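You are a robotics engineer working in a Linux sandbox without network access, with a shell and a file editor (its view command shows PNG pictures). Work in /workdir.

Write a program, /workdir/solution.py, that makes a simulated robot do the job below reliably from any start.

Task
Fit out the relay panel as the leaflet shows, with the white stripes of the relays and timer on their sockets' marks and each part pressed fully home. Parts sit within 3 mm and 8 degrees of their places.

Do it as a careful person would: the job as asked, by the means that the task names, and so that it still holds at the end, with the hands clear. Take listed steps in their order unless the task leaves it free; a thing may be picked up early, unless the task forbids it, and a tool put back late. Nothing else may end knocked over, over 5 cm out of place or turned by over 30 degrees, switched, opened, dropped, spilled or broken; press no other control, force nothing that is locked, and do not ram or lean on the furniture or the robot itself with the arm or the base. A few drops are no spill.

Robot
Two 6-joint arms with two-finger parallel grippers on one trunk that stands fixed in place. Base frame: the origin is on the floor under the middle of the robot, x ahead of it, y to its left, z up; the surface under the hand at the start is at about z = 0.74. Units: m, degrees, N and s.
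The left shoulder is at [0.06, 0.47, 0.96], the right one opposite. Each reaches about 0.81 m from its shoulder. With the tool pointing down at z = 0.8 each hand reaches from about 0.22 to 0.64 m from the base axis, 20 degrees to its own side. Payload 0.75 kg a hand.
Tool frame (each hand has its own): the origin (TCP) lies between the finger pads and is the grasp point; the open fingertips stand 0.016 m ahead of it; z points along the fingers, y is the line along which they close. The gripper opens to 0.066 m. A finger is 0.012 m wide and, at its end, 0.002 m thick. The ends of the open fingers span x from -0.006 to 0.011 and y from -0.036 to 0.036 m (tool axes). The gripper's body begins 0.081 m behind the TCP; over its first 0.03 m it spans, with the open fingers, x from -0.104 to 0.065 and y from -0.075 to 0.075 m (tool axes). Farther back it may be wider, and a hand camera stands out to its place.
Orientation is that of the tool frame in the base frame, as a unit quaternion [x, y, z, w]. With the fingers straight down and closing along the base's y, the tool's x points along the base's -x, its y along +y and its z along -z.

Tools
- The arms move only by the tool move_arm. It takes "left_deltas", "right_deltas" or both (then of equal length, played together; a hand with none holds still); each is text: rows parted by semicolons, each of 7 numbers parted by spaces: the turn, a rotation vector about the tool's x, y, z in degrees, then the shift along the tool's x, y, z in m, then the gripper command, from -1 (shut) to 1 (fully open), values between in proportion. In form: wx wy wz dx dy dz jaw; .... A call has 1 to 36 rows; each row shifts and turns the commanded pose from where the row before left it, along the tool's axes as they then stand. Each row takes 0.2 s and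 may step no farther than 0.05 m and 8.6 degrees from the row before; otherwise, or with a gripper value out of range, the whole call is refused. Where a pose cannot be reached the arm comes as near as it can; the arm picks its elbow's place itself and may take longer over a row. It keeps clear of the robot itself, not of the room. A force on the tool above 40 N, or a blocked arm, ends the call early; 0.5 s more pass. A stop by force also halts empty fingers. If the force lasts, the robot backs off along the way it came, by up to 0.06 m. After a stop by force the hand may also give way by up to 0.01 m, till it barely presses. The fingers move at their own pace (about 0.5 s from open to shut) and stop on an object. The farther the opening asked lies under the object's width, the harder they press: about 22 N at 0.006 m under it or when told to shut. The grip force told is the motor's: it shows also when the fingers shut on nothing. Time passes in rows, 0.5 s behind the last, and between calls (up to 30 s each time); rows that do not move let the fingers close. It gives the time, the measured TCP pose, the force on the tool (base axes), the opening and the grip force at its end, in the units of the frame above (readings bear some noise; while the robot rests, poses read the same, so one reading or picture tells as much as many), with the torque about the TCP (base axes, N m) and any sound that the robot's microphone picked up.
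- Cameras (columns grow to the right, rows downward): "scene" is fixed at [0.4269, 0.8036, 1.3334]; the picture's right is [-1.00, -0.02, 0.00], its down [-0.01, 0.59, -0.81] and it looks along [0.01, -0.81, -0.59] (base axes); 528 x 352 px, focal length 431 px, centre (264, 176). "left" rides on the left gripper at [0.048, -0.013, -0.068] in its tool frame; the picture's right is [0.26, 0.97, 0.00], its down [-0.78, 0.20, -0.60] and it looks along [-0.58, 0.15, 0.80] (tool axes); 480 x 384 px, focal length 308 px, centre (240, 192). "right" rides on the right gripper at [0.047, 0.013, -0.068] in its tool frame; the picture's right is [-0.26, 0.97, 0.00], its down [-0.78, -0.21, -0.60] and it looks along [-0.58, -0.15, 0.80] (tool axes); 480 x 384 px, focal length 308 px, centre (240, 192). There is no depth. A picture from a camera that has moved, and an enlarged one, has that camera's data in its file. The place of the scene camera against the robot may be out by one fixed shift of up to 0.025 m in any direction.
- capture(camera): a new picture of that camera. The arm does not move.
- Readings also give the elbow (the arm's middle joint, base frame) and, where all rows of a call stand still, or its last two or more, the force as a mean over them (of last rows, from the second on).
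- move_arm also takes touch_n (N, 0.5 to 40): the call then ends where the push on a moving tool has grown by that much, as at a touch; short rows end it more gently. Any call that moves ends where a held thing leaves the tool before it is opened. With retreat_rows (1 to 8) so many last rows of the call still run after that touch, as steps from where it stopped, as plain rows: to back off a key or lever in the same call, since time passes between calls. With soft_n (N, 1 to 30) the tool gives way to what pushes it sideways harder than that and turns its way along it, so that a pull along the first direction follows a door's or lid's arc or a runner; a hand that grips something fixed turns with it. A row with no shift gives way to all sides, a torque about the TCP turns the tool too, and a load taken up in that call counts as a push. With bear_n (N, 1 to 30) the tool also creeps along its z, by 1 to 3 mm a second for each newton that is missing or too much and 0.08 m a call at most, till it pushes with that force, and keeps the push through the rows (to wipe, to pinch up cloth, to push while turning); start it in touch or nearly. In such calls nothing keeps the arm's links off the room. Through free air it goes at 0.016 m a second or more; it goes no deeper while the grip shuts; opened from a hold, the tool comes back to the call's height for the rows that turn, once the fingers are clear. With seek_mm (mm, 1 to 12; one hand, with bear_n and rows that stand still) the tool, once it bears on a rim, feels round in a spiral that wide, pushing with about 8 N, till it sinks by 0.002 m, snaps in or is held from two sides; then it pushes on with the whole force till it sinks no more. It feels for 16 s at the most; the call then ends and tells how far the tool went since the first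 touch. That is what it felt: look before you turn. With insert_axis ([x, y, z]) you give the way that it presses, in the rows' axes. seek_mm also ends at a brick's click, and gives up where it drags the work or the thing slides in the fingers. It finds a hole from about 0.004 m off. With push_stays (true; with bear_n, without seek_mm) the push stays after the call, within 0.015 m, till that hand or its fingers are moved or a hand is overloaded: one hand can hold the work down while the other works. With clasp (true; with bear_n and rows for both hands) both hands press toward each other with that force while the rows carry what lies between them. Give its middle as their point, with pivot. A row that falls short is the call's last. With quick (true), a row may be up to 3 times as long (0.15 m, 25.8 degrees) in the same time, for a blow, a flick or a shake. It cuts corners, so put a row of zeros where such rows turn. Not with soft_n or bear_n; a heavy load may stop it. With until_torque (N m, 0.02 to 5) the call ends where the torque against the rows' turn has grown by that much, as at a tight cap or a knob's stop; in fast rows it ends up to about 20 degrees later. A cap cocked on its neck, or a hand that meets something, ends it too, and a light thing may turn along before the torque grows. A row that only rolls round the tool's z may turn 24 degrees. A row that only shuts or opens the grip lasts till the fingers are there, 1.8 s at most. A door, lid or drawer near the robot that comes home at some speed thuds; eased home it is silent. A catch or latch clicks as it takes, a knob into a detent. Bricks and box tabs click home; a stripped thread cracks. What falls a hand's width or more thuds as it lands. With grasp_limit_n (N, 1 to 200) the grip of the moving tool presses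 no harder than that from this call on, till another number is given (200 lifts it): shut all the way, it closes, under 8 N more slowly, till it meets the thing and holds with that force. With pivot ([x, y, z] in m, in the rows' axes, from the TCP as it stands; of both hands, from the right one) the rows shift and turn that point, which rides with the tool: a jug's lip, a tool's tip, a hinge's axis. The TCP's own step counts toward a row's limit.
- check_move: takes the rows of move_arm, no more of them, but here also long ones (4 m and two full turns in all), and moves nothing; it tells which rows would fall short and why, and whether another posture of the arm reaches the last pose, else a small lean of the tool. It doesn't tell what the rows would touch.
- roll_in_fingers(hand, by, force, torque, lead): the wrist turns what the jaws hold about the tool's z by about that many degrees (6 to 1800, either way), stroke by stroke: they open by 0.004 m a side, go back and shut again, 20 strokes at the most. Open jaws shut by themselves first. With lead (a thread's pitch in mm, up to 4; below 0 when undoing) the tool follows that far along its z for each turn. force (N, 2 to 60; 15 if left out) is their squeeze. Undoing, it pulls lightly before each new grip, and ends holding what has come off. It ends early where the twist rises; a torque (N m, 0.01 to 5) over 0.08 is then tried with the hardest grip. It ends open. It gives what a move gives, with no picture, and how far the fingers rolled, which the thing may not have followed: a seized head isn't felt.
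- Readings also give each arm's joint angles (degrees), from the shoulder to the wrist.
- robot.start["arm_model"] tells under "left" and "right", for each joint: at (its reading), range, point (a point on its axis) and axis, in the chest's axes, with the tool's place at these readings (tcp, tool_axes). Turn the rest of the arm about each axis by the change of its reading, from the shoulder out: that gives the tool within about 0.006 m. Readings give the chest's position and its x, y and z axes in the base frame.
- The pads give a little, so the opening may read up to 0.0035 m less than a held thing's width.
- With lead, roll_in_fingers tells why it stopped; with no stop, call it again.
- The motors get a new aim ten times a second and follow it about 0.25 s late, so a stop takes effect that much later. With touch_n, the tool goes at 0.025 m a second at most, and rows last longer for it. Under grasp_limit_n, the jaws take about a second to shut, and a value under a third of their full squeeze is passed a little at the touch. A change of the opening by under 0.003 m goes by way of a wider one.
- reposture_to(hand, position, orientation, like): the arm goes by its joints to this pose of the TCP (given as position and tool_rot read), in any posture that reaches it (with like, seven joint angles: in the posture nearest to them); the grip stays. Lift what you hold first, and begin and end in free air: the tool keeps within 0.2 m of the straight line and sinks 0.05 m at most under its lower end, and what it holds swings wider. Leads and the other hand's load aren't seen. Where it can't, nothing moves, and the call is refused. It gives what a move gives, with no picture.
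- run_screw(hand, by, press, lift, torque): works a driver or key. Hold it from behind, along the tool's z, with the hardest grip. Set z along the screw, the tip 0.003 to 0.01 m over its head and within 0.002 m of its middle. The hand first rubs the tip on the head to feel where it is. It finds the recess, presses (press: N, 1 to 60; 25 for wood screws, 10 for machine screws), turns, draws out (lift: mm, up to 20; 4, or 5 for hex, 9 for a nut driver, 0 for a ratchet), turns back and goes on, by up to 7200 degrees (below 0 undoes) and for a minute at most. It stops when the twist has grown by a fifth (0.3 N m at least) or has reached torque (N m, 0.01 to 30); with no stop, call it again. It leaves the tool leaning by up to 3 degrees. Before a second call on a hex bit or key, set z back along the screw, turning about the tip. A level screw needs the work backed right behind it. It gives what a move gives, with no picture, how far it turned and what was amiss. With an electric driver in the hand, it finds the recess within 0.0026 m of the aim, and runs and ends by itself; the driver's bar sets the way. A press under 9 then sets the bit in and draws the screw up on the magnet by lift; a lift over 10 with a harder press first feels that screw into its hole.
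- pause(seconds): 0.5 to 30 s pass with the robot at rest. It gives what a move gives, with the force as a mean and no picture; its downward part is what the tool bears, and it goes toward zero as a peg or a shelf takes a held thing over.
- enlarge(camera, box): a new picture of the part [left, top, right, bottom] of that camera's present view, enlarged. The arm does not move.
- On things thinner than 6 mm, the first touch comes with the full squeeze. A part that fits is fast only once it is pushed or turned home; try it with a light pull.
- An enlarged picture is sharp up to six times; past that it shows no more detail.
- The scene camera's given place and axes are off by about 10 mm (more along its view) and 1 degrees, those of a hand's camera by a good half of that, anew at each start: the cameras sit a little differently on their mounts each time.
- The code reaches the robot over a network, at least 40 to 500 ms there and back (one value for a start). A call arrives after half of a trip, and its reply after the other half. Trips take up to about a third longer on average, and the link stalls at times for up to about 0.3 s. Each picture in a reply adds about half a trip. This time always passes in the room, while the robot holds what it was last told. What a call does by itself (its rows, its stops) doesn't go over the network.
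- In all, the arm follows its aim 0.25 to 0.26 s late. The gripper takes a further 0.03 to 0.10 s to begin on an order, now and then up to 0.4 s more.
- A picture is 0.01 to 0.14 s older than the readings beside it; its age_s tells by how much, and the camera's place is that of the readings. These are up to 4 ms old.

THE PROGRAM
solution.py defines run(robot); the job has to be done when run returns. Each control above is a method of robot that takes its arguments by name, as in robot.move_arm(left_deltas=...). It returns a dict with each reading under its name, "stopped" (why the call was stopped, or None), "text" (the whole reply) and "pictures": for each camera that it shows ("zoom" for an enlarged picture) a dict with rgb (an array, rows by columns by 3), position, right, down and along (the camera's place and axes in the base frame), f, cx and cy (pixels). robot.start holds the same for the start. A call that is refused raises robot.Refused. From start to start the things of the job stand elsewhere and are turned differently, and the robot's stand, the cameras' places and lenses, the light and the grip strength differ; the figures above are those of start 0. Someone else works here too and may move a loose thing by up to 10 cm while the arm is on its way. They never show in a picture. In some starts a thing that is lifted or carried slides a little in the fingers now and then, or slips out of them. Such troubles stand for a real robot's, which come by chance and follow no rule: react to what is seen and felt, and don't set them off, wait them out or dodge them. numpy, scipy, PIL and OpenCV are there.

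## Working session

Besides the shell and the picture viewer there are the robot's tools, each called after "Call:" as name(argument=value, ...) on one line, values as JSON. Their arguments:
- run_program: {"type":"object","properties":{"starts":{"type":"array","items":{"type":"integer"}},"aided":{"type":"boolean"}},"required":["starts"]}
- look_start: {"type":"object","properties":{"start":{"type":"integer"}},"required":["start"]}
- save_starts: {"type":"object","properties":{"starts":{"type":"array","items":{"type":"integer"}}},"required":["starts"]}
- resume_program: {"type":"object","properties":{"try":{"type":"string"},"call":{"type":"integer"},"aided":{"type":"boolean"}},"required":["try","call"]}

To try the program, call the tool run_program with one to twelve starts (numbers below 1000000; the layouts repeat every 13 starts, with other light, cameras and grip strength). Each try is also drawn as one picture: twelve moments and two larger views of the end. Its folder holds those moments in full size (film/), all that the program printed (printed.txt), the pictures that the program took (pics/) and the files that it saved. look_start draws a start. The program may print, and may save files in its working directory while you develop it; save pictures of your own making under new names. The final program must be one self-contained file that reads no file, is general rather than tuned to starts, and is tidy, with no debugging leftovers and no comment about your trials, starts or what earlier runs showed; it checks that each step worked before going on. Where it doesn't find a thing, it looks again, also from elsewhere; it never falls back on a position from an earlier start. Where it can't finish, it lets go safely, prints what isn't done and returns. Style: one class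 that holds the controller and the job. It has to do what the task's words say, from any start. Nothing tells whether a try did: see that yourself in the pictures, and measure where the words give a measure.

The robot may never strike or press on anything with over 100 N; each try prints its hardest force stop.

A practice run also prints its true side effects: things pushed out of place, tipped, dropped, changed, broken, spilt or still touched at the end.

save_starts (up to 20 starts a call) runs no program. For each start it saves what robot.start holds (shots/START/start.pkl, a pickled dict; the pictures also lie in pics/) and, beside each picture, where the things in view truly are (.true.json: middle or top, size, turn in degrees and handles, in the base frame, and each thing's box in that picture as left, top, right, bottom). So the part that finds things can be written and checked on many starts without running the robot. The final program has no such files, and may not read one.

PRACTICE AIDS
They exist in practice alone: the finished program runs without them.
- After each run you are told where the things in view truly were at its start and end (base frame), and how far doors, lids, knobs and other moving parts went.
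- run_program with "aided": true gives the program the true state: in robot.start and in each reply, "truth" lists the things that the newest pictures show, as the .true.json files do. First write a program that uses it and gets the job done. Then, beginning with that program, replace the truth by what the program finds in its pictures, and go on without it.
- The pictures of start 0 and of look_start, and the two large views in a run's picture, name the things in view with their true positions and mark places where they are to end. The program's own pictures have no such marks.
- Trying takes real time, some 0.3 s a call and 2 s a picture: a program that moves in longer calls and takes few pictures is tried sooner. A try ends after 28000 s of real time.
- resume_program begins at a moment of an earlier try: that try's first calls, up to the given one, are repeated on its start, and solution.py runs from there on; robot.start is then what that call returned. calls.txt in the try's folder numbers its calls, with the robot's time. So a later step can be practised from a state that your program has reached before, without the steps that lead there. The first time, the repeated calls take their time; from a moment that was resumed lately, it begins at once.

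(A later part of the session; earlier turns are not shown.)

Call:
run_program(starts=[84,85,87,88,89,90,91,92,93,94,95,96], aided=true)

```text
start 84: the program ran to its end; ended at 1974 s after 884 calls; force stops 0; side effects: none; picture: runs/030_start84/film.png
truly, at the start (base frame, m): blue topped relay middle [0.321, 0.126, 0.772], turned 102.0 degrees; orange relay middle [0.661, 0.422, 0.772], turned -33.0 degrees; blue topped relay middle [0.588, 0.105, 0.772], turned 58.0 degrees; grey timer middle [0.628, 0.178, 0.756], turned 75.0 degrees; green fuse middle [0.346, -0.219, 0.747], turned 62.0 degrees; green fuse middle [0.328, 0.019, 0.747], turned 2.0 degrees; red fuse middle [0.451, 0.102, 0.755], turned 87.0 degrees; clear fuse cover middle [0.288, -0.037, 0.758], turned 79.0 degrees; clear fuse cover middle [0.526, -0.167, 0.758], turned 23.0 degrees; clear fuse cover middle [0.61, -0.056, 0.758], turned -160.0 degrees; red link plug middle [0.757, 0.285, 0.759], turned -22.0 degrees; yellow link plug middle [0.38, 0.146, 0.759], turned 158.0 degrees; blue link plug middle [0.336, 0.242, 0.759], turned -22.0 degrees; black link plug middle [0.386, 0.246, 0.759], turned 60.0 degrees; blue work shirt middle [0.466, 0.673, 0.784], its own corners (two of the hem, then the upper outer ends) [[0.373, 0.665, 0.744], [0.477, 0.692, 0.742], [0.386, 0.544, 0.752], [0.398, 0.732, 0.741]], the middle of its top edge [0.577, 0.641, 0.744], 12% lying open; new blue coil middle [0.435, -0.31, 0.753], turned -82.0 degrees
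truly, at the end (base frame, m): blue topped relay middle [0.53, 0.203, 0.785], turned -90.0 degrees; orange relay middle [0.53, 0.141, 0.784], turned -90.0 degrees; blue topped relay middle [0.53, 0.079, 0.785], turned -90.0 degrees; grey timer middle [0.53, 0.017, 0.786], turned -90.0 degrees; green fuse middle [0.439, 0.172, 0.77], turned -90.0 degrees; green fuse middle [0.439, 0.212, 0.77], turned 90.0 degrees; red fuse middle [0.439, 0.132, 0.77], turned -90.0 degrees; clear fuse cover middle [0.438, 0.212, 0.776], turned -90.0 degrees; clear fuse cover middle [0.438, 0.172, 0.776], turned 90.0 degrees; clear fuse cover middle [0.438, 0.132, 0.776], turned -90.0 degrees; red link plug middle [0.462, 0.074, 0.771], turned -90.0 degrees; yellow link plug middle [0.462, 0.014, 0.771], turned 90.0 degrees; blue link plug middle [0.418, 0.074, 0.771], turned 90.0 degrees; grey arc cover middle [0.45, -0.47, 0.83], turned -90.0 degrees; white coil retainer middle [0.45, -0.47, 0.79], turned -90.0 degrees; burnt coil middle [0.45, -0.47, 0.773], turned -90.0 degrees
green fuse: the part isn't where it was
All parts are fitted.

start 85: the program ran to its end; ended at 1591 s after 764 calls; force stops 0; side effects: none; picture: runs/030_start85/film.png
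truly, at the start (base frame, m): blue topped relay middle [0.63, 0.146, 0.772], turned 98.0 degrees; orange relay middle [0.619, -0.057, 0.772], turned 84.0 degrees; blue topped relay middle [0.632, 0.073, 0.772], turned 16.0 degrees; grey timer middle [0.547, -0.06, 0.77], turned -160.0 degrees; green fuse middle [0.353, -0.236, 0.747], turned -3.0 degrees; green fuse middle [0.459, -0.538, 0.747], turned 13.0 degrees; red fuse middle [0.624, -0.114, 0.747], turned 53.0 degrees; clear fuse cover middle [0.302, -0.468, 0.758], turned 80.0 degrees; clear fuse cover middle [0.53, -0.51, 0.758], turned 143.0 degrees; clear fuse cover middle [0.615, -0.354, 0.758], turned -166.0 degrees; red link plug middle [0.347, -0.069, 0.759], turned -86.0 degrees; yellow link plug middle [0.539, -0.372, 0.759], turned -26.0 degrees; blue link plug middle [0.309, 0.071, 0.759], turned -177.0 degrees; black link plug middle [0.492, 0.127, 0.759], turned 67.0 degrees; blue work shirt middle [0.467, 0.373, 0.784], its own corners (two of the hem, then the upper outer ends) [[0.373, 0.365, 0.744], [0.477, 0.392, 0.742], [0.386, 0.244, 0.752], [0.398, 0.432, 0.741]], the middle of its top edge [0.577, 0.341, 0.744], 12% lying open; new blue coil middle [0.435, -0.61, 0.753], turned -82.0 degrees
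truly, at the end (base frame, m): blue topped relay middle [0.529, -0.097, 0.785], turned -90.0 degrees; orange relay middle [0.53, -0.159, 0.785], turned -90.0 degrees; blue topped relay middle [0.53, -0.221, 0.784], turned -90.0 degrees; grey timer middle [0.53, -0.283, 0.786], turned -90.0 degrees; green fuse middle [0.439, -0.128, 0.77], turned 90.0 degrees; green fuse middle [0.439, -0.088, 0.77], turned -90.0 degrees; red fuse middle [0.438, -0.168, 0.77], turned -90.0 degrees; clear fuse cover middle [0.438, -0.128, 0.776], turned -90.0 degrees; clear fuse cover middle [0.438, -0.088, 0.776], turned -90.0 degrees; clear fuse cover middle [0.438, -0.168, 0.776], turned -90.0 degrees; red link plug middle [0.462, -0.226, 0.771], turned -90.0 degrees; yellow link plug middle [0.462, -0.286, 0.77], turned -90.0 degrees; blue link plug middle [0.418, -0.226, 0.771], turned -90.0 degrees; black link plug middle [0.418, -0.286, 0.771], turned 90.0 degrees; blue work shirt middle [0.467, 0.373, 0.784], its own corners (two of the hem, then the upper outer ends) [[0.373, 0.365, 0.744], [0.477, 0.392, 0.742], [0.386, 0.244, 0.752], [0.398, 0.432, 0.741]], the middle of its top edge [0.577, 0.341, 0.744], 12% lying open; new blue coil middle [0.435, -0.61, 0.753], turned -82.0 degrees
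red fuse: the part isn't where it was
All parts are fitted.

start 87: the program ran to its end; ended at 1513 s after 742 calls; force stops 0; side effects: none; picture: runs/030_start87/film.png
truly, at the start (base frame, m): blue topped relay middle [0.517, 0.228, 0.756], turned 22.0 degrees; orange relay middle [0.346, 0.078, 0.772], turned -147.0 degrees; blue topped relay middle [0.397, -0.061, 0.772], turned -126.0 degrees; grey timer middle [0.574, 0.024, 0.768], turned 0.0 degrees; green fuse middle [0.427, -0.147, 0.752], turned 125.0 degrees; green fuse middle [0.386, -0.424, 0.747], turned -137.0 degrees; red fuse middle [0.291, -0.246, 0.747], turned 97.0 degrees; clear fuse cover middle [0.391, -0.279, 0.758], turned -45.0 degrees; clear fuse cover middle [0.611, -0.329, 0.758], turned -117.0 degrees; red link plug middle [0.309, -0.133, 0.759], turned -26.0 degrees; yellow link plug middle [0.349, -0.082, 0.759], turned -101.0 degrees; blue link plug middle [0.514, 0.012, 0.749], turned -22.0 degrees; black link plug middle [0.665, -0.153, 0.759], turned -8.0 degrees
truly, at the end (base frame, m): blue topped relay middle [0.58, -0.171, 0.784], turned -90.0 degrees; orange relay middle [0.58, -0.109, 0.785], turned -90.0 degrees; blue topped relay middle [0.579, -0.047, 0.785], turned -90.0 degrees; grey timer middle [0.58, -0.233, 0.786], turned -90.0 degrees; green fuse middle [0.489, -0.078, 0.77], turned 90.0 degrees; green fuse middle [0.489, -0.038, 0.77], turned 90.0 degrees; red fuse middle [0.489, -0.118, 0.77], turned -90.0 degrees; clear fuse cover middle [0.488, -0.078, 0.776], turned -90.0 degrees; clear fuse cover middle [0.488, -0.118, 0.776], turned 90.0 degrees; clear fuse cover middle [0.488, -0.038, 0.776], turned -90.0 degrees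; red link plug middle [0.512, -0.176, 0.771], turned 90.0 degrees; yellow link plug middle [0.512, -0.236, 0.77], turned 90.0 degrees; blue link plug middle [0.468, -0.176, 0.771], turned 90.0 degrees; black link plug middle [0.468, -0.236, 0.771], turned 90.0 degrees; blue work shirt middle [0.517, 0.423, 0.784], its own corners (two of the hem, then the upper outer ends) [[0.423, 0.415, 0.744], [0.527, 0.442, 0.742], [0.436, 0.294, 0.752], [0.448, 0.482, 0.741]], the middle of its top edge [0.627, 0.391, 0.744], 12% lying open; new blue coil middle [0.485, -0.56, 0.753], turned -82.0 degrees
All parts are fitted.

start 88: the program ran to its end; ended at 1525 s after 741 calls; force stops 0; side effects: none; picture: runs/030_start88/film.png
truly, at the start (base frame, m): blue topped relay middle [0.705, 0.198, 0.772], turned 76.0 degrees; orange relay middle [0.637, 0.074, 0.772], turned -100.0 degrees; blue topped relay middle [0.411, 0.063, 0.772], turned -178.0 degrees; grey timer middle [0.316, 0.065, 0.774], turned 133.0 degrees; green fuse middle [0.609, -0.378, 0.747], turned -120.0 degrees; green fuse middle [0.311, -0.441, 0.747], turned 139.0 degrees; red fuse middle [0.359, -0.325, 0.747], turned -9.0 degrees; clear fuse cover middle [0.357, -0.078, 0.758], turned 89.0 degrees; clear fuse cover middle [0.506, -0.325, 0.758], turned -152.0 degrees; clear fuse cover middle [0.631, -0.271, 0.758], turned 173.0 degrees; red link plug middle [0.617, 0.135, 0.759], turned -179.0 degrees; yellow link plug middle [0.587, -0.122, 0.759], turned 149.0 degrees; blue link plug middle [0.3, 0.169, 0.759], turned -135.0 degrees; black link plug middle [0.634, -0.039, 0.759], turned -71.0 degrees; new blue coil middle [0.435, -0.51, 0.753], turned -82.0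 degrees
truly, at the end (base frame, m): blue topped relay middle [0.53, -0.121, 0.784], turned -90.0 degrees; orange relay middle [0.53, -0.059, 0.785], turned -90.0 degrees; blue topped relay middle [0.53, 0.003, 0.785], turned -90.0 degrees; grey timer middle [0.531, -0.183, 0.787], turned -90.0 degrees; green fuse middle [0.439, 0.012, 0.77], turned -90.0 degrees; green fuse middle [0.439, -0.028, 0.77], turned -90.0 degrees; red fuse middle [0.439, -0.068, 0.77], turned 90.0 degrees; clear fuse cover middle [0.438, -0.028, 0.776], turned 90.0 degrees; clear fuse cover middle [0.438, 0.012, 0.776], turned 89.0 degrees; clear fuse cover middle [0.438, -0.068, 0.776], turned -90.0 degrees; red link plug middle [0.462, -0.126, 0.77], turned -90.0 degrees; yellow link plug middle [0.462, -0.186, 0.771], turned 90.0 degrees; blue link plug middle [0.418, -0.126, 0.771], turned -90.0 degrees; black link plug middle [0.418, -0.186, 0.771], turned -90.0 degrees; blue work shirt middle [0.467, 0.473, 0.784], its own corners (two of the hem, then the upper outer ends) [[0.373, 0.465, 0.744], [0.477, 0.492, 0.742], [0.386, 0.344, 0.752], [0.398, 0.532, 0.741]], the middle of its top edge [0.577, 0.441, 0.744], 12% lying open; grey arc cover middle [0.45, -0.67, 0.83], turned -90.0 degrees
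All parts are fitted.

start 89: the program ran to its end; ended at 2770 s after 1223 calls; force stops 1, the hardest at 40 N; side effects: none; picture: runs/030_start89/film.png
truly, at the start (base frame, m): blue topped relay middle [0.476, 0.066, 0.772], turned 147.0 degrees; orange relay middle [0.544, 0.375, 0.756], turned 64.0 degrees; blue topped relay middle [0.35, 0.154, 0.772], turned -117.0 degrees; grey timer middle [0.652, 0.376, 0.756], turned -16.0 degrees; green fuse middle [0.539, -0.129, 0.747], turned 88.0 degrees; green fuse middle [0.407, -0.166, 0.747], turned 35.0 degrees; red fuse middle [0.587, -0.295, 0.747], turned 16.0 degrees; clear fuse cover middle [0.446, -0.26, 0.758], turned 11.0 degrees; clear fuse cover middle [0.637, -0.188, 0.758], turned -86.0 degrees; clear fuse cover middle [0.454, -0.384, 0.758], turned -91.0 degrees; red link plug middle [0.436, 0.3, 0.759], turned 126.0 degrees; yellow link plug middle [0.654, -0.14, 0.759], turned 74.0 degrees; blue link plug middle [0.722, 0.298, 0.759], turned -64.0 degrees; black link plug middle [0.481, -0.007, 0.759], turned -111.0 degrees
truly, at the end (base frame, m): blue topped relay middle [0.63, 0.103, 0.785], turned -90.0 degrees; orange relay middle [0.63, 0.041, 0.784], turned -90.0 degrees; blue topped relay middle [0.63, -0.021, 0.785], turned -90.0 degrees; grey timer middle [0.63, -0.082, 0.787], turned -90.0 degrees; green fuse middle [0.539, 0.072, 0.77], turned 91.0 degrees; green fuse middle [0.539, 0.112, 0.77], turned 90.0 degrees; red fuse middle [0.538, 0.032, 0.771], turned 90.0 degrees; clear fuse cover middle [0.538, 0.072, 0.776], turned 91.0 degrees; clear fuse cover middle [0.538, 0.032, 0.776], turned -90.0 degrees; clear fuse cover middle [0.538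, 0.112, 0.777], turned -89.0 degrees; red link plug middle [0.562, -0.026, 0.771], turned 90.0 degrees; yellow link plug middle [0.562, -0.086, 0.771], turned 90.0 degrees; blue link plug middle [0.518, -0.026, 0.771], turned -90.0 degrees; black link plug middle [0.518, -0.086, 0.771], turned -90.0 degrees; grey arc cover middle [0.55, -0.57, 0.83], turned -90.0 degrees; red armature middle [0.55, -0.57, 0.812], turned -90.0 degrees
black plug: the jaws didn't shut on the part as they should
black plug: the jaws didn't shut on the part as they should
black plug: the jaws didn't shut on the part as they should
black plug: the jaws didn't shut on the part as they should
black plug: the jaws didn't shut on the part as they should
All parts are fitted.

start 90: the program ran to its end; ended at 2470 s after 986 calls; force stops 1, the hardest at 40 N; side effects: none; picture: runs/030_start90/film.png
truly, at the start (base frame, m): blue topped relay middle [0.363, 0.265, 0.772], turned -129.0 degrees; orange relay middle [0.545, 0.375, 0.756], turned -116.0 degrees; blue topped relay middle [0.469, 0.212, 0.777], turned -90.0 degrees; grey timer middle [0.631, 0.119, 0.774], turned -74.0 degrees; green fuse middle [0.604, -0.156, 0.747], turned -13.0 degrees; green fuse middle [0.583, -0.335, 0.747], turned -177.0 degrees; red fuse middle [0.397, -0.136, 0.747], turned -13.0 degrees; clear fuse cover middle [0.407, 0.015, 0.758], turned -134.0 degrees; clear fuse cover middle [0.645, -0.261, 0.758], turned 4.0 degrees; clear fuse cover middle [0.331, -0.316, 0.758], turned -88.0 degrees; red link plug middle [0.671, 0.293, 0.759], turned -103.0 degrees; yellow link plug middle [0.652, -0.128, 0.759], turned 77.0 degrees; blue link plug middle [0.465, 0.15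, 0.759], turned -25.0 degrees; black link plug middle [0.312, 0.066, 0.759], turned 125.0 degrees; new blue coil middle [0.485, -0.41, 0.753], turned -82.0 degrees
truly, at the end (base frame, m): blue topped relay middle [0.58, -0.02, 0.785], turned -90.0 degrees; orange relay middle [0.58, 0.041, 0.784], turned -90.0 degrees; blue topped relay middle [0.58, 0.104, 0.785], turned -90.0 degrees; grey timer middle [0.58, -0.083, 0.786], turned -90.0 degrees; green fuse middle [0.489, 0.072, 0.77], turned -90.0 degrees; green fuse middle [0.489, 0.112, 0.77], turned -90.0 degrees; red fuse middle [0.489, 0.032, 0.77], turned 90.0 degrees; clear fuse cover middle [0.488, 0.112, 0.776], turned -90.0 degrees; clear fuse cover middle [0.488, 0.032, 0.776], turned 91.0 degrees; clear fuse cover middle [0.488, 0.072, 0.776], turned 90.0 degrees; red link plug middle [0.512, -0.025, 0.771], turned -90.0 degrees; yellow link plug middle [0.512, -0.086, 0.771], turned 90.0 degrees; blue link plug middle [0.468, -0.026, 0.771], turned -90.0 degrees; black link plug middle [0.468, -0.086, 0.771], turned 90.0 degrees; grey arc cover middle [0.5, -0.57, 0.83], turned -90.0 degrees; red armature middle [0.5, -0.57, 0.812], turned -90.0 degrees
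All parts are fitted.

start 91: the program ran to its end; ended at 2023 s after 947 calls; force stops 1, the hardest at 40 N; side effects: none; picture: runs/030_start91/film.png
truly, at the start (base frame, m): blue topped relay middle [0.428, 0.023, 0.772], turned 10.0 degrees; orange relay middle [0.369, 0.105, 0.772], turned 87.0 degrees; blue topped relay middle [0.312, 0.234, 0.772], turned 125.0 degrees; grey timer middle [0.49, 0.203, 0.766], turned 158.0 degrees; green fuse middle [0.485, -0.093, 0.747], turned -71.0 degrees; green fuse middle [0.72, -0.181, 0.747], turned -171.0 degrees; red fuse middle [0.615, -0.135, 0.747], turned 81.0 degrees; clear fuse cover middle [0.542, -0.196, 0.758], turned 25.0 degrees; clear fuse cover middle [0.573, -0.296, 0.758], turned -160.0 degrees; clear fuse cover middle [0.278, -0.045, 0.758], turned -16.0 degrees; red link plug middle [0.292, 0.152, 0.759], turned 100.0 degrees; yellow link plug middle [0.412, -0.033, 0.759], turned 93.0 degrees; blue link plug middle [0.614, 0.399, 0.759], turned -160.0 degrees; black link plug middle [0.674, 0.131, 0.759], turned -94.0 degrees; new blue coil middle [0.485, -0.36, 0.753], turned -82.0 degrees
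truly, at the end (base frame, m): blue topped relay middle [0.58, 0.029, 0.785], turned -90.0 degrees; orange relay middle [0.58, 0.09, 0.785], turned -90.0 degrees; blue topped relay middle [0.58, 0.153, 0.785], turned -90.0 degrees; grey timer middle [0.58, -0.033, 0.787], turned -90.0 degrees; green fuse middle [0.489, 0.162, 0.77], turned 90.0 degrees; green fuse middle [0.489, 0.122, 0.77], turned -90.0 degrees; red fuse middle [0.489, 0.082, 0.77], turned -90.0 degrees; clear fuse cover middle [0.488, 0.082, 0.776], turned -90.0 degrees; clear fuse cover middle [0.488, 0.122, 0.776], turned -90.0 degrees; clear fuse cover middle [0.488, 0.162, 0.776], turned 90.0 degrees; red link plug middle [0.512, 0.024, 0.771], turned -90.0 degrees; yellow link plug middle [0.512, -0.036, 0.771], turned 90.0 degrees; blue link plug middle [0.468, 0.024, 0.771], turned -90.0 degrees; black link plug middle [0.468, -0.036, 0.771], turned 90.0 degrees; grey arc cover middle [0.5, -0.52, 0.83], turned -90.0 degrees; red armature middle [0.5, -0.52, 0.812], turned -90.0 degrees
All parts are fitted.

start 92: the program ran to its end; ended at 2662 s after 1255 calls; force stops 0; side effects: none; picture: runs/030_start92/film.png
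truly, at the start (base frame, m): blue topped relay middle [0.389, -0.057, 0.756], turned -107.0 degrees; orange relay middle [0.371, 0.242, 0.756], turned 68.0 degrees; blue topped relay middle [0.421, -0.001, 0.772], turned -119.0 degrees; grey timer middle [0.529, 0.112, 0.774], turned 81.0 degrees; green fuse middle [0.448, -0.204, 0.747], turned 103.0 degrees; green fuse middle [0.375, -0.405, 0.747], turned -42.0 degrees; red fuse middle [0.568, -0.445, 0.747], turned 127.0 degrees; clear fuse cover middle [0.556, -0.215, 0.758], turned 99.0 degrees; clear fuse cover middle [0.616, -0.342, 0.758], turned -151.0 degrees; clear fuse cover middle [0.315, -0.221, 0.758], turned 65.0 degrees; red link plug middle [0.666, -0.128, 0.759], turned 76.0 degrees; yellow link plug middle [0.636, 0.098, 0.746], turned 119.0 degrees; blue link plug middle [0.682, 0.188, 0.759], turned 68.0 degrees; black link plug middle [0.429, 0.046, 0.751], turned 179.0 degrees
truly, at the end (base frame, m): blue topped relay middle [0.385, 0.147, 0.756], turned 87.0 degrees; orange relay middle [0.322, -0.034, 0.756], turned -150.0 degrees; blue topped relay middle [0.471, 0.164, 0.777], turned 153.0 degrees; grey timer middle [0.31, 0.061, 0.774], turned 0.0 degrees; green fuse middle [0.489, 0.022, 0.77], turned -90.0 degrees; green fuse middle [0.489, 0.062, 0.77], turned 90.0 degrees; red fuse middle [0.489, -0.018, 0.77], turned -90.0 degrees; clear fuse cover middle [0.488, 0.062, 0.776], turned 90.0 degrees; clear fuse cover middle [0.488, -0.018, 0.776], turned -90.0 degrees; clear fuse cover middle [0.488, 0.022, 0.776], turned -90.0 degrees; red link plug middle [0.512, -0.076, 0.771], turned 90.0 degrees; yellow link plug middle [0.512, -0.135, 0.771], turned 90.0 degrees;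 blue link plug middle [0.468, -0.075, 0.77], turned -90.0 degrees; black link plug middle [0.425, 0.043, 0.746], turned -178.0 degrees; grey arc cover middle [0.5, -0.62, 0.83], turned -90.0 degrees; red armature middle [0.5, -0.62, 0.812], turned -90.0 degrees
Stopped: the black plug can't be fitted
Not fitted: black plug, blue relay, orange relay, timer

start 93: the program ran to its end; ended at 2143 s after 955 calls; force stops 0; side effects: none; picture: runs/030_start93/film.png
truly, at the start (base frame, m): blue topped relay middle [0.698, 0.194, 0.772], turned -180.0 degrees; orange relay middle [0.637, 0.227, 0.772], turned 25.0 degrees; blue topped relay middle [0.717, 0.364, 0.772], turned 73.0 degrees; grey timer middle [0.351, 0.212, 0.774], turned 149.0 degrees; green fuse middle [0.491, -0.079, 0.755], turned 92.0 degrees; green fuse middle [0.658, -0.086, 0.747], turned 166.0 degrees; red fuse middle [0.604, -0.207, 0.747], turned 167.0 degrees; clear fuse cover middle [0.658, 0.066, 0.758], turned -11.0 degrees; clear fuse cover middle [0.377, -0.15, 0.758], turned 111.0 degrees; clear fuse cover middle [0.328, 0.094, 0.758], turned 93.0 degrees; red link plug middle [0.359, 0.354, 0.759], turned 137.0 degrees; yellow link plug middle [0.412, 0.28, 0.759], turned -50.0 degrees; blue link plug middle [0.478, 0.316, 0.759], turned -114.0 degrees; black link plug middle [0.609, 0.295, 0.759], turned -1.0 degrees; new blue coil middle [0.485, -0.26, 0.753], turned -82.0 degrees; blue work shirt middle [0.517, 0.723, 0.784], its own corners (two of the hem, then the upper outer ends) [[0.423, 0.715, 0.744], [0.527, 0.742, 0.742], [0.436, 0.594, 0.752], [0.448, 0.782, 0.741]], the middle of its top edge [0.627, 0.691, 0.744], 12% lying open
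truly, at the end (base frame, m): blue topped relay middle [0.579, 0.129, 0.785], turned -90.0 degrees; orange relay middle [0.58, 0.191, 0.784], turned -90.0 degrees; blue topped relay middle [0.58, 0.253, 0.784], turned -90.0 degrees; grey timer middle [0.579, 0.067, 0.787], turned -90.0 degrees; green fuse middle [0.489, 0.262, 0.77], turned -90.0 degrees; green fuse middle [0.489, 0.222, 0.77], turned 90.0 degrees; red fuse middle [0.489, 0.182, 0.77], turned 92.0 degrees; clear fuse cover middle [0.488, 0.182, 0.776], turned -90.0 degrees; clear fuse cover middle [0.488, 0.222, 0.776], turned 90.0 degrees; clear fuse cover middle [0.488, 0.262, 0.776], turned 90.0 degrees; red link plug middle [0.512, 0.124, 0.77], turned -90.0 degrees; yellow link plug middle [0.512, 0.064, 0.77], turned 90.0 degrees; blue link plug middle [0.468, 0.124, 0.771], turned 90.0 degrees; black link plug middle [0.468, 0.064, 0.771], turned -90.0 degrees; grey arc cover middle [0.5, -0.42, 0.83], turned -90.0 degrees; red armature middle [0.5, -0.42, 0.812], turned -90.0 degrees
All parts are fitted.

start 94: the program ran to its end; ended at 1763 s after 792 calls; force stops 0; side effects: none; picture: runs/030_start94/film.png
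truly, at the start (base frame, m): blue topped relay middle [0.296, 0.331, 0.756], turned 136.0 degrees; orange relay middle [0.679, 0.34, 0.772], turned 41.0 degrees; blue topped relay middle [0.397, 0.281, 0.756], turned 57.0 degrees; grey timer middle [0.475, 0.213, 0.768], turned 90.0 degrees; green fuse middle [0.354, 0.038, 0.747], turned 82.0 degrees; green fuse middle [0.387, 0.117, 0.747], turned 51.0 degrees; red fuse middle [0.377, -0.042, 0.747], turned 172.0 degrees; clear fuse cover middle [0.543, -0.098, 0.758], turned -87.0 degrees; clear fuse cover middle [0.296, -0.13, 0.758], turned 164.0 degrees; clear fuse cover middle [0.407, -0.301, 0.758], turned 10.0 degrees; red link plug middle [0.541, 0.206, 0.759], turned 118.0 degrees; yellow link plug middle [0.66, 0.124, 0.759], turned -67.0 degrees; blue link plug middle [0.692, 0.397, 0.759], turned 175.0 degrees; black link plug middle [0.3, 0.162, 0.759], turned 163.0 degrees
truly, at the end (base frame, m): blue topped relay middle [0.58, 0.029, 0.785], turned -90.0 degrees; orange relay middle [0.579, 0.091, 0.785], turned -90.0 degrees; blue topped relay middle [0.579, 0.154, 0.785], turned -90.0 degrees; grey timer middle [0.579, -0.034, 0.787], turned -90.0 degrees; green fuse middle [0.489, 0.122, 0.77], turned 90.0 degrees; green fuse middle [0.489, 0.162, 0.77], turned 90.0 degrees; red fuse middle [0.489, 0.082, 0.77], turned -90.0 degrees; clear fuse cover middle [0.488, 0.082, 0.776], turned -90.0 degrees; clear fuse cover middle [0.488, 0.162, 0.776], turned -90.0 degrees; clear fuse cover middle [0.488, 0.122, 0.776], turned 90.0 degrees; red link plug middle [0.512, 0.024, 0.771], turned 90.0 degrees; yellow link plug middle [0.512, -0.036, 0.771], turned -90.0 degrees; blue link plug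 middle [0.468, 0.024, 0.771], turned 90.0 degrees; black link plug middle [0.468, -0.036, 0.771], turned -90.0 degrees; grey arc cover middle [0.5, -0.52, 0.83], turned -90.0 degrees; red armature middle [0.5, -0.52, 0.812], turned -90.0 degrees
All parts are fitted.

start 95: the program ran to its end; ended at 1835 s after 792 calls; force stops 0; side effects: none; picture: runs/030_start95/film.png
truly, at the start (base frame, m): blue topped relay middle [0.386, 0.117, 0.756], turned -84.0 degrees; blue topped relay middle [0.633, -0.003, 0.772], turned -141.0 degrees; grey timer middle [0.348, 0.241, 0.774], turned -122.0 degrees; green fuse middle [0.569, -0.213, 0.747], turned 149.0 degrees; green fuse middle [0.556, -0.106, 0.747], turned 62.0 degrees; red fuse middle [0.309, -0.12, 0.747], turned -169.0 degrees; clear fuse cover middle [0.307, -0.199, 0.758], turned -36.0 degrees; clear fuse cover middle [0.412, -0.296, 0.758], turned -145.0 degrees; clear fuse cover middle [0.338, 0.004, 0.758], turned -18.0 degrees; red link plug middle [0.416, 0.376, 0.759], turned 128.0 degrees; yellow link plug middle [0.714, 0.348, 0.759], turned -159.0 degrees; blue link plug middle [0.659, 0.174, 0.759], turned -141.0 degrees; black link plug middle [0.659, 0.308, 0.746], turned -35.0 degrees; new blue coil middle [0.485, -0.36, 0.753], turned -82.0 degrees; blue work shirt middle [0.516, 0.623, 0.784], its own corners (two of the hem, then the upper outer ends) [[0.423, 0.615, 0.744], [0.527, 0.642, 0.742], [0.436, 0.494, 0.752], [0.448, 0.682, 0.741]], the middle of its top edge [0.627, 0.591, 0.744], 12% lying open
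truly, at the end (base frame, m): blue topped relay middle [0.58, 0.153, 0.785], turned -90.0 degrees; orange relay middle [0.579, 0.091, 0.785], turned -90.0 degrees; blue topped relay middle [0.58, 0.029, 0.785], turned -90.0 degrees; grey timer middle [0.579, -0.033, 0.787], turned -90.0 degrees; green fuse middle [0.489, 0.162, 0.77], turned -90.0 degrees; green fuse middle [0.489, 0.122, 0.77], turned 90.0 degrees; red fuse middle [0.489, 0.082, 0.77], turned -90.0 degrees; clear fuse cover middle [0.488, 0.082, 0.776], turned -90.0 degrees; clear fuse cover middle [0.488, 0.122, 0.776], turned -90.0 degrees; clear fuse cover middle [0.488, 0.162, 0.776], turned -90.0 degrees; red link plug middle [0.512, 0.024, 0.771], turned -90.0 degrees; yellow link plug middle [0.512, -0.035, 0.771], turned 90.0 degrees; blue link plug middle [0.468, 0.024, 0.771], turned -90.0 degrees; black link plug middle [0.468, -0.036, 0.771], turned -90.0 degrees; grey arc cover middle [0.5, -0.52, 0.83], turned -90.0 degrees; red armature middle [0.5, -0.52, 0.812], turned -90.0 degrees
All parts are fitted.

start 96: the program ran to its end; ended at 1894 s after 845 calls; force stops 1, the hardest at 40 N; side effects: none; picture: runs/030_start96/film.png
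truly, at the start (base frame, m): blue topped relay middle [0.322, 0.125, 0.772], turned 57.0 degrees; orange relay middle [0.354, 0.022, 0.772], turned 92.0 degrees; blue topped relay middle [0.397, 0.39, 0.772], turned 51.0 degrees; grey timer middle [0.688, 0.125, 0.756], turned 177.0 degrees; green fuse middle [0.648, -0.148, 0.747], turned -70.0 degrees; green fuse middle [0.564, -0.107, 0.747], turned 65.0 degrees; red fuse middle [0.428, -0.045, 0.752], turned 104.0 degrees; clear fuse cover middle [0.562, -0.179, 0.758], turned 102.0 degrees; clear fuse cover middle [0.641, -0.079, 0.758], turned 178.0 degrees; clear fuse cover middle [0.544, -0.256, 0.758], turned 167.0 degrees; red link plug middle [0.618, 0.214, 0.762], turned 0.0 degrees; yellow link plug middle [0.383, 0.144, 0.759], turned 27.0 degrees; blue link plug middle [0.446, 0.204, 0.759], turned 46.0 degrees; black link plug middle [0.353, 0.222, 0.759], turned 50.0 degrees; yellow scrap tray middle [0.505, -0.73, 0.755], turned -90.0 degrees; grey arc cover middle [0.5, -0.52, 0.83], turned -90.0 degrees
truly, at the end (base frame, m): blue topped relay middle [0.58, 0.029, 0.785], turned -90.0 degrees; orange relay middle [0.58, 0.091, 0.785], turned -90.0 degrees; blue topped relay middle [0.58, 0.153, 0.785], turned -90.0 degrees; grey timer middle [0.58, -0.033, 0.786], turned -90.0 degrees; clear fuse cover middle [0.488, 0.122, 0.776], turned -91.0 degrees; clear fuse cover middle [0.488, 0.082, 0.776], turned -91.0 degrees; clear fuse cover middle [0.488, 0.162, 0.776], turned -90.0 degrees; red link plug middle [0.512, 0.024, 0.771], turned -90.0 degrees; yellow link plug middle [0.512, -0.036, 0.771], turned 90.0 degrees; grey arc cover middle [0.5, -0.52, 0.83], turned -90.0 degrees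; red armature middle [0.5, -0.52, 0.812], turned -90.0 degrees; white coil retainer middle [0.5, -0.52, 0.79], turned -90.0 degrees; burnt coil middle [0.5, -0.52, 0.773], turned -90.0 degrees; new blue coil middle [0.485, -0.36, 0.753], turned -82.0 degrees; blue work shirt middle [0.517, 0.623, 0.784], its own corners (two of the hem, then the upper outer ends) [[0.423, 0.615, 0.744], [0.527, 0.642, 0.742], [0.436, 0.494, 0.752], [0.448, 0.682, 0.741]], the middle of its top edge [0.627, 0.591, 0.744], 12% lying open
All parts are fitted.
```

```bash
cd /workdir && ls runs | tail -15 && wc -l src/*.py dev/x_base.py
```

```text
028_start80
028_start83
029_start76
030_start84
030_start85
030_start87
030_start88
030_start89
030_start90
030_start91
030_start92
030_start93
030_start94
030_start95
030_start96
   199 src/a_geom.py
   138 src/b_models.py
   231 src/c_vision.py
   184 src/d_arm.py
   318 src/e_find.py
   106 src/e_plan.py
   272 src/f_grasp.py
   672 src/g_control.py
    52 dev/x_base.py
  2172 total
```

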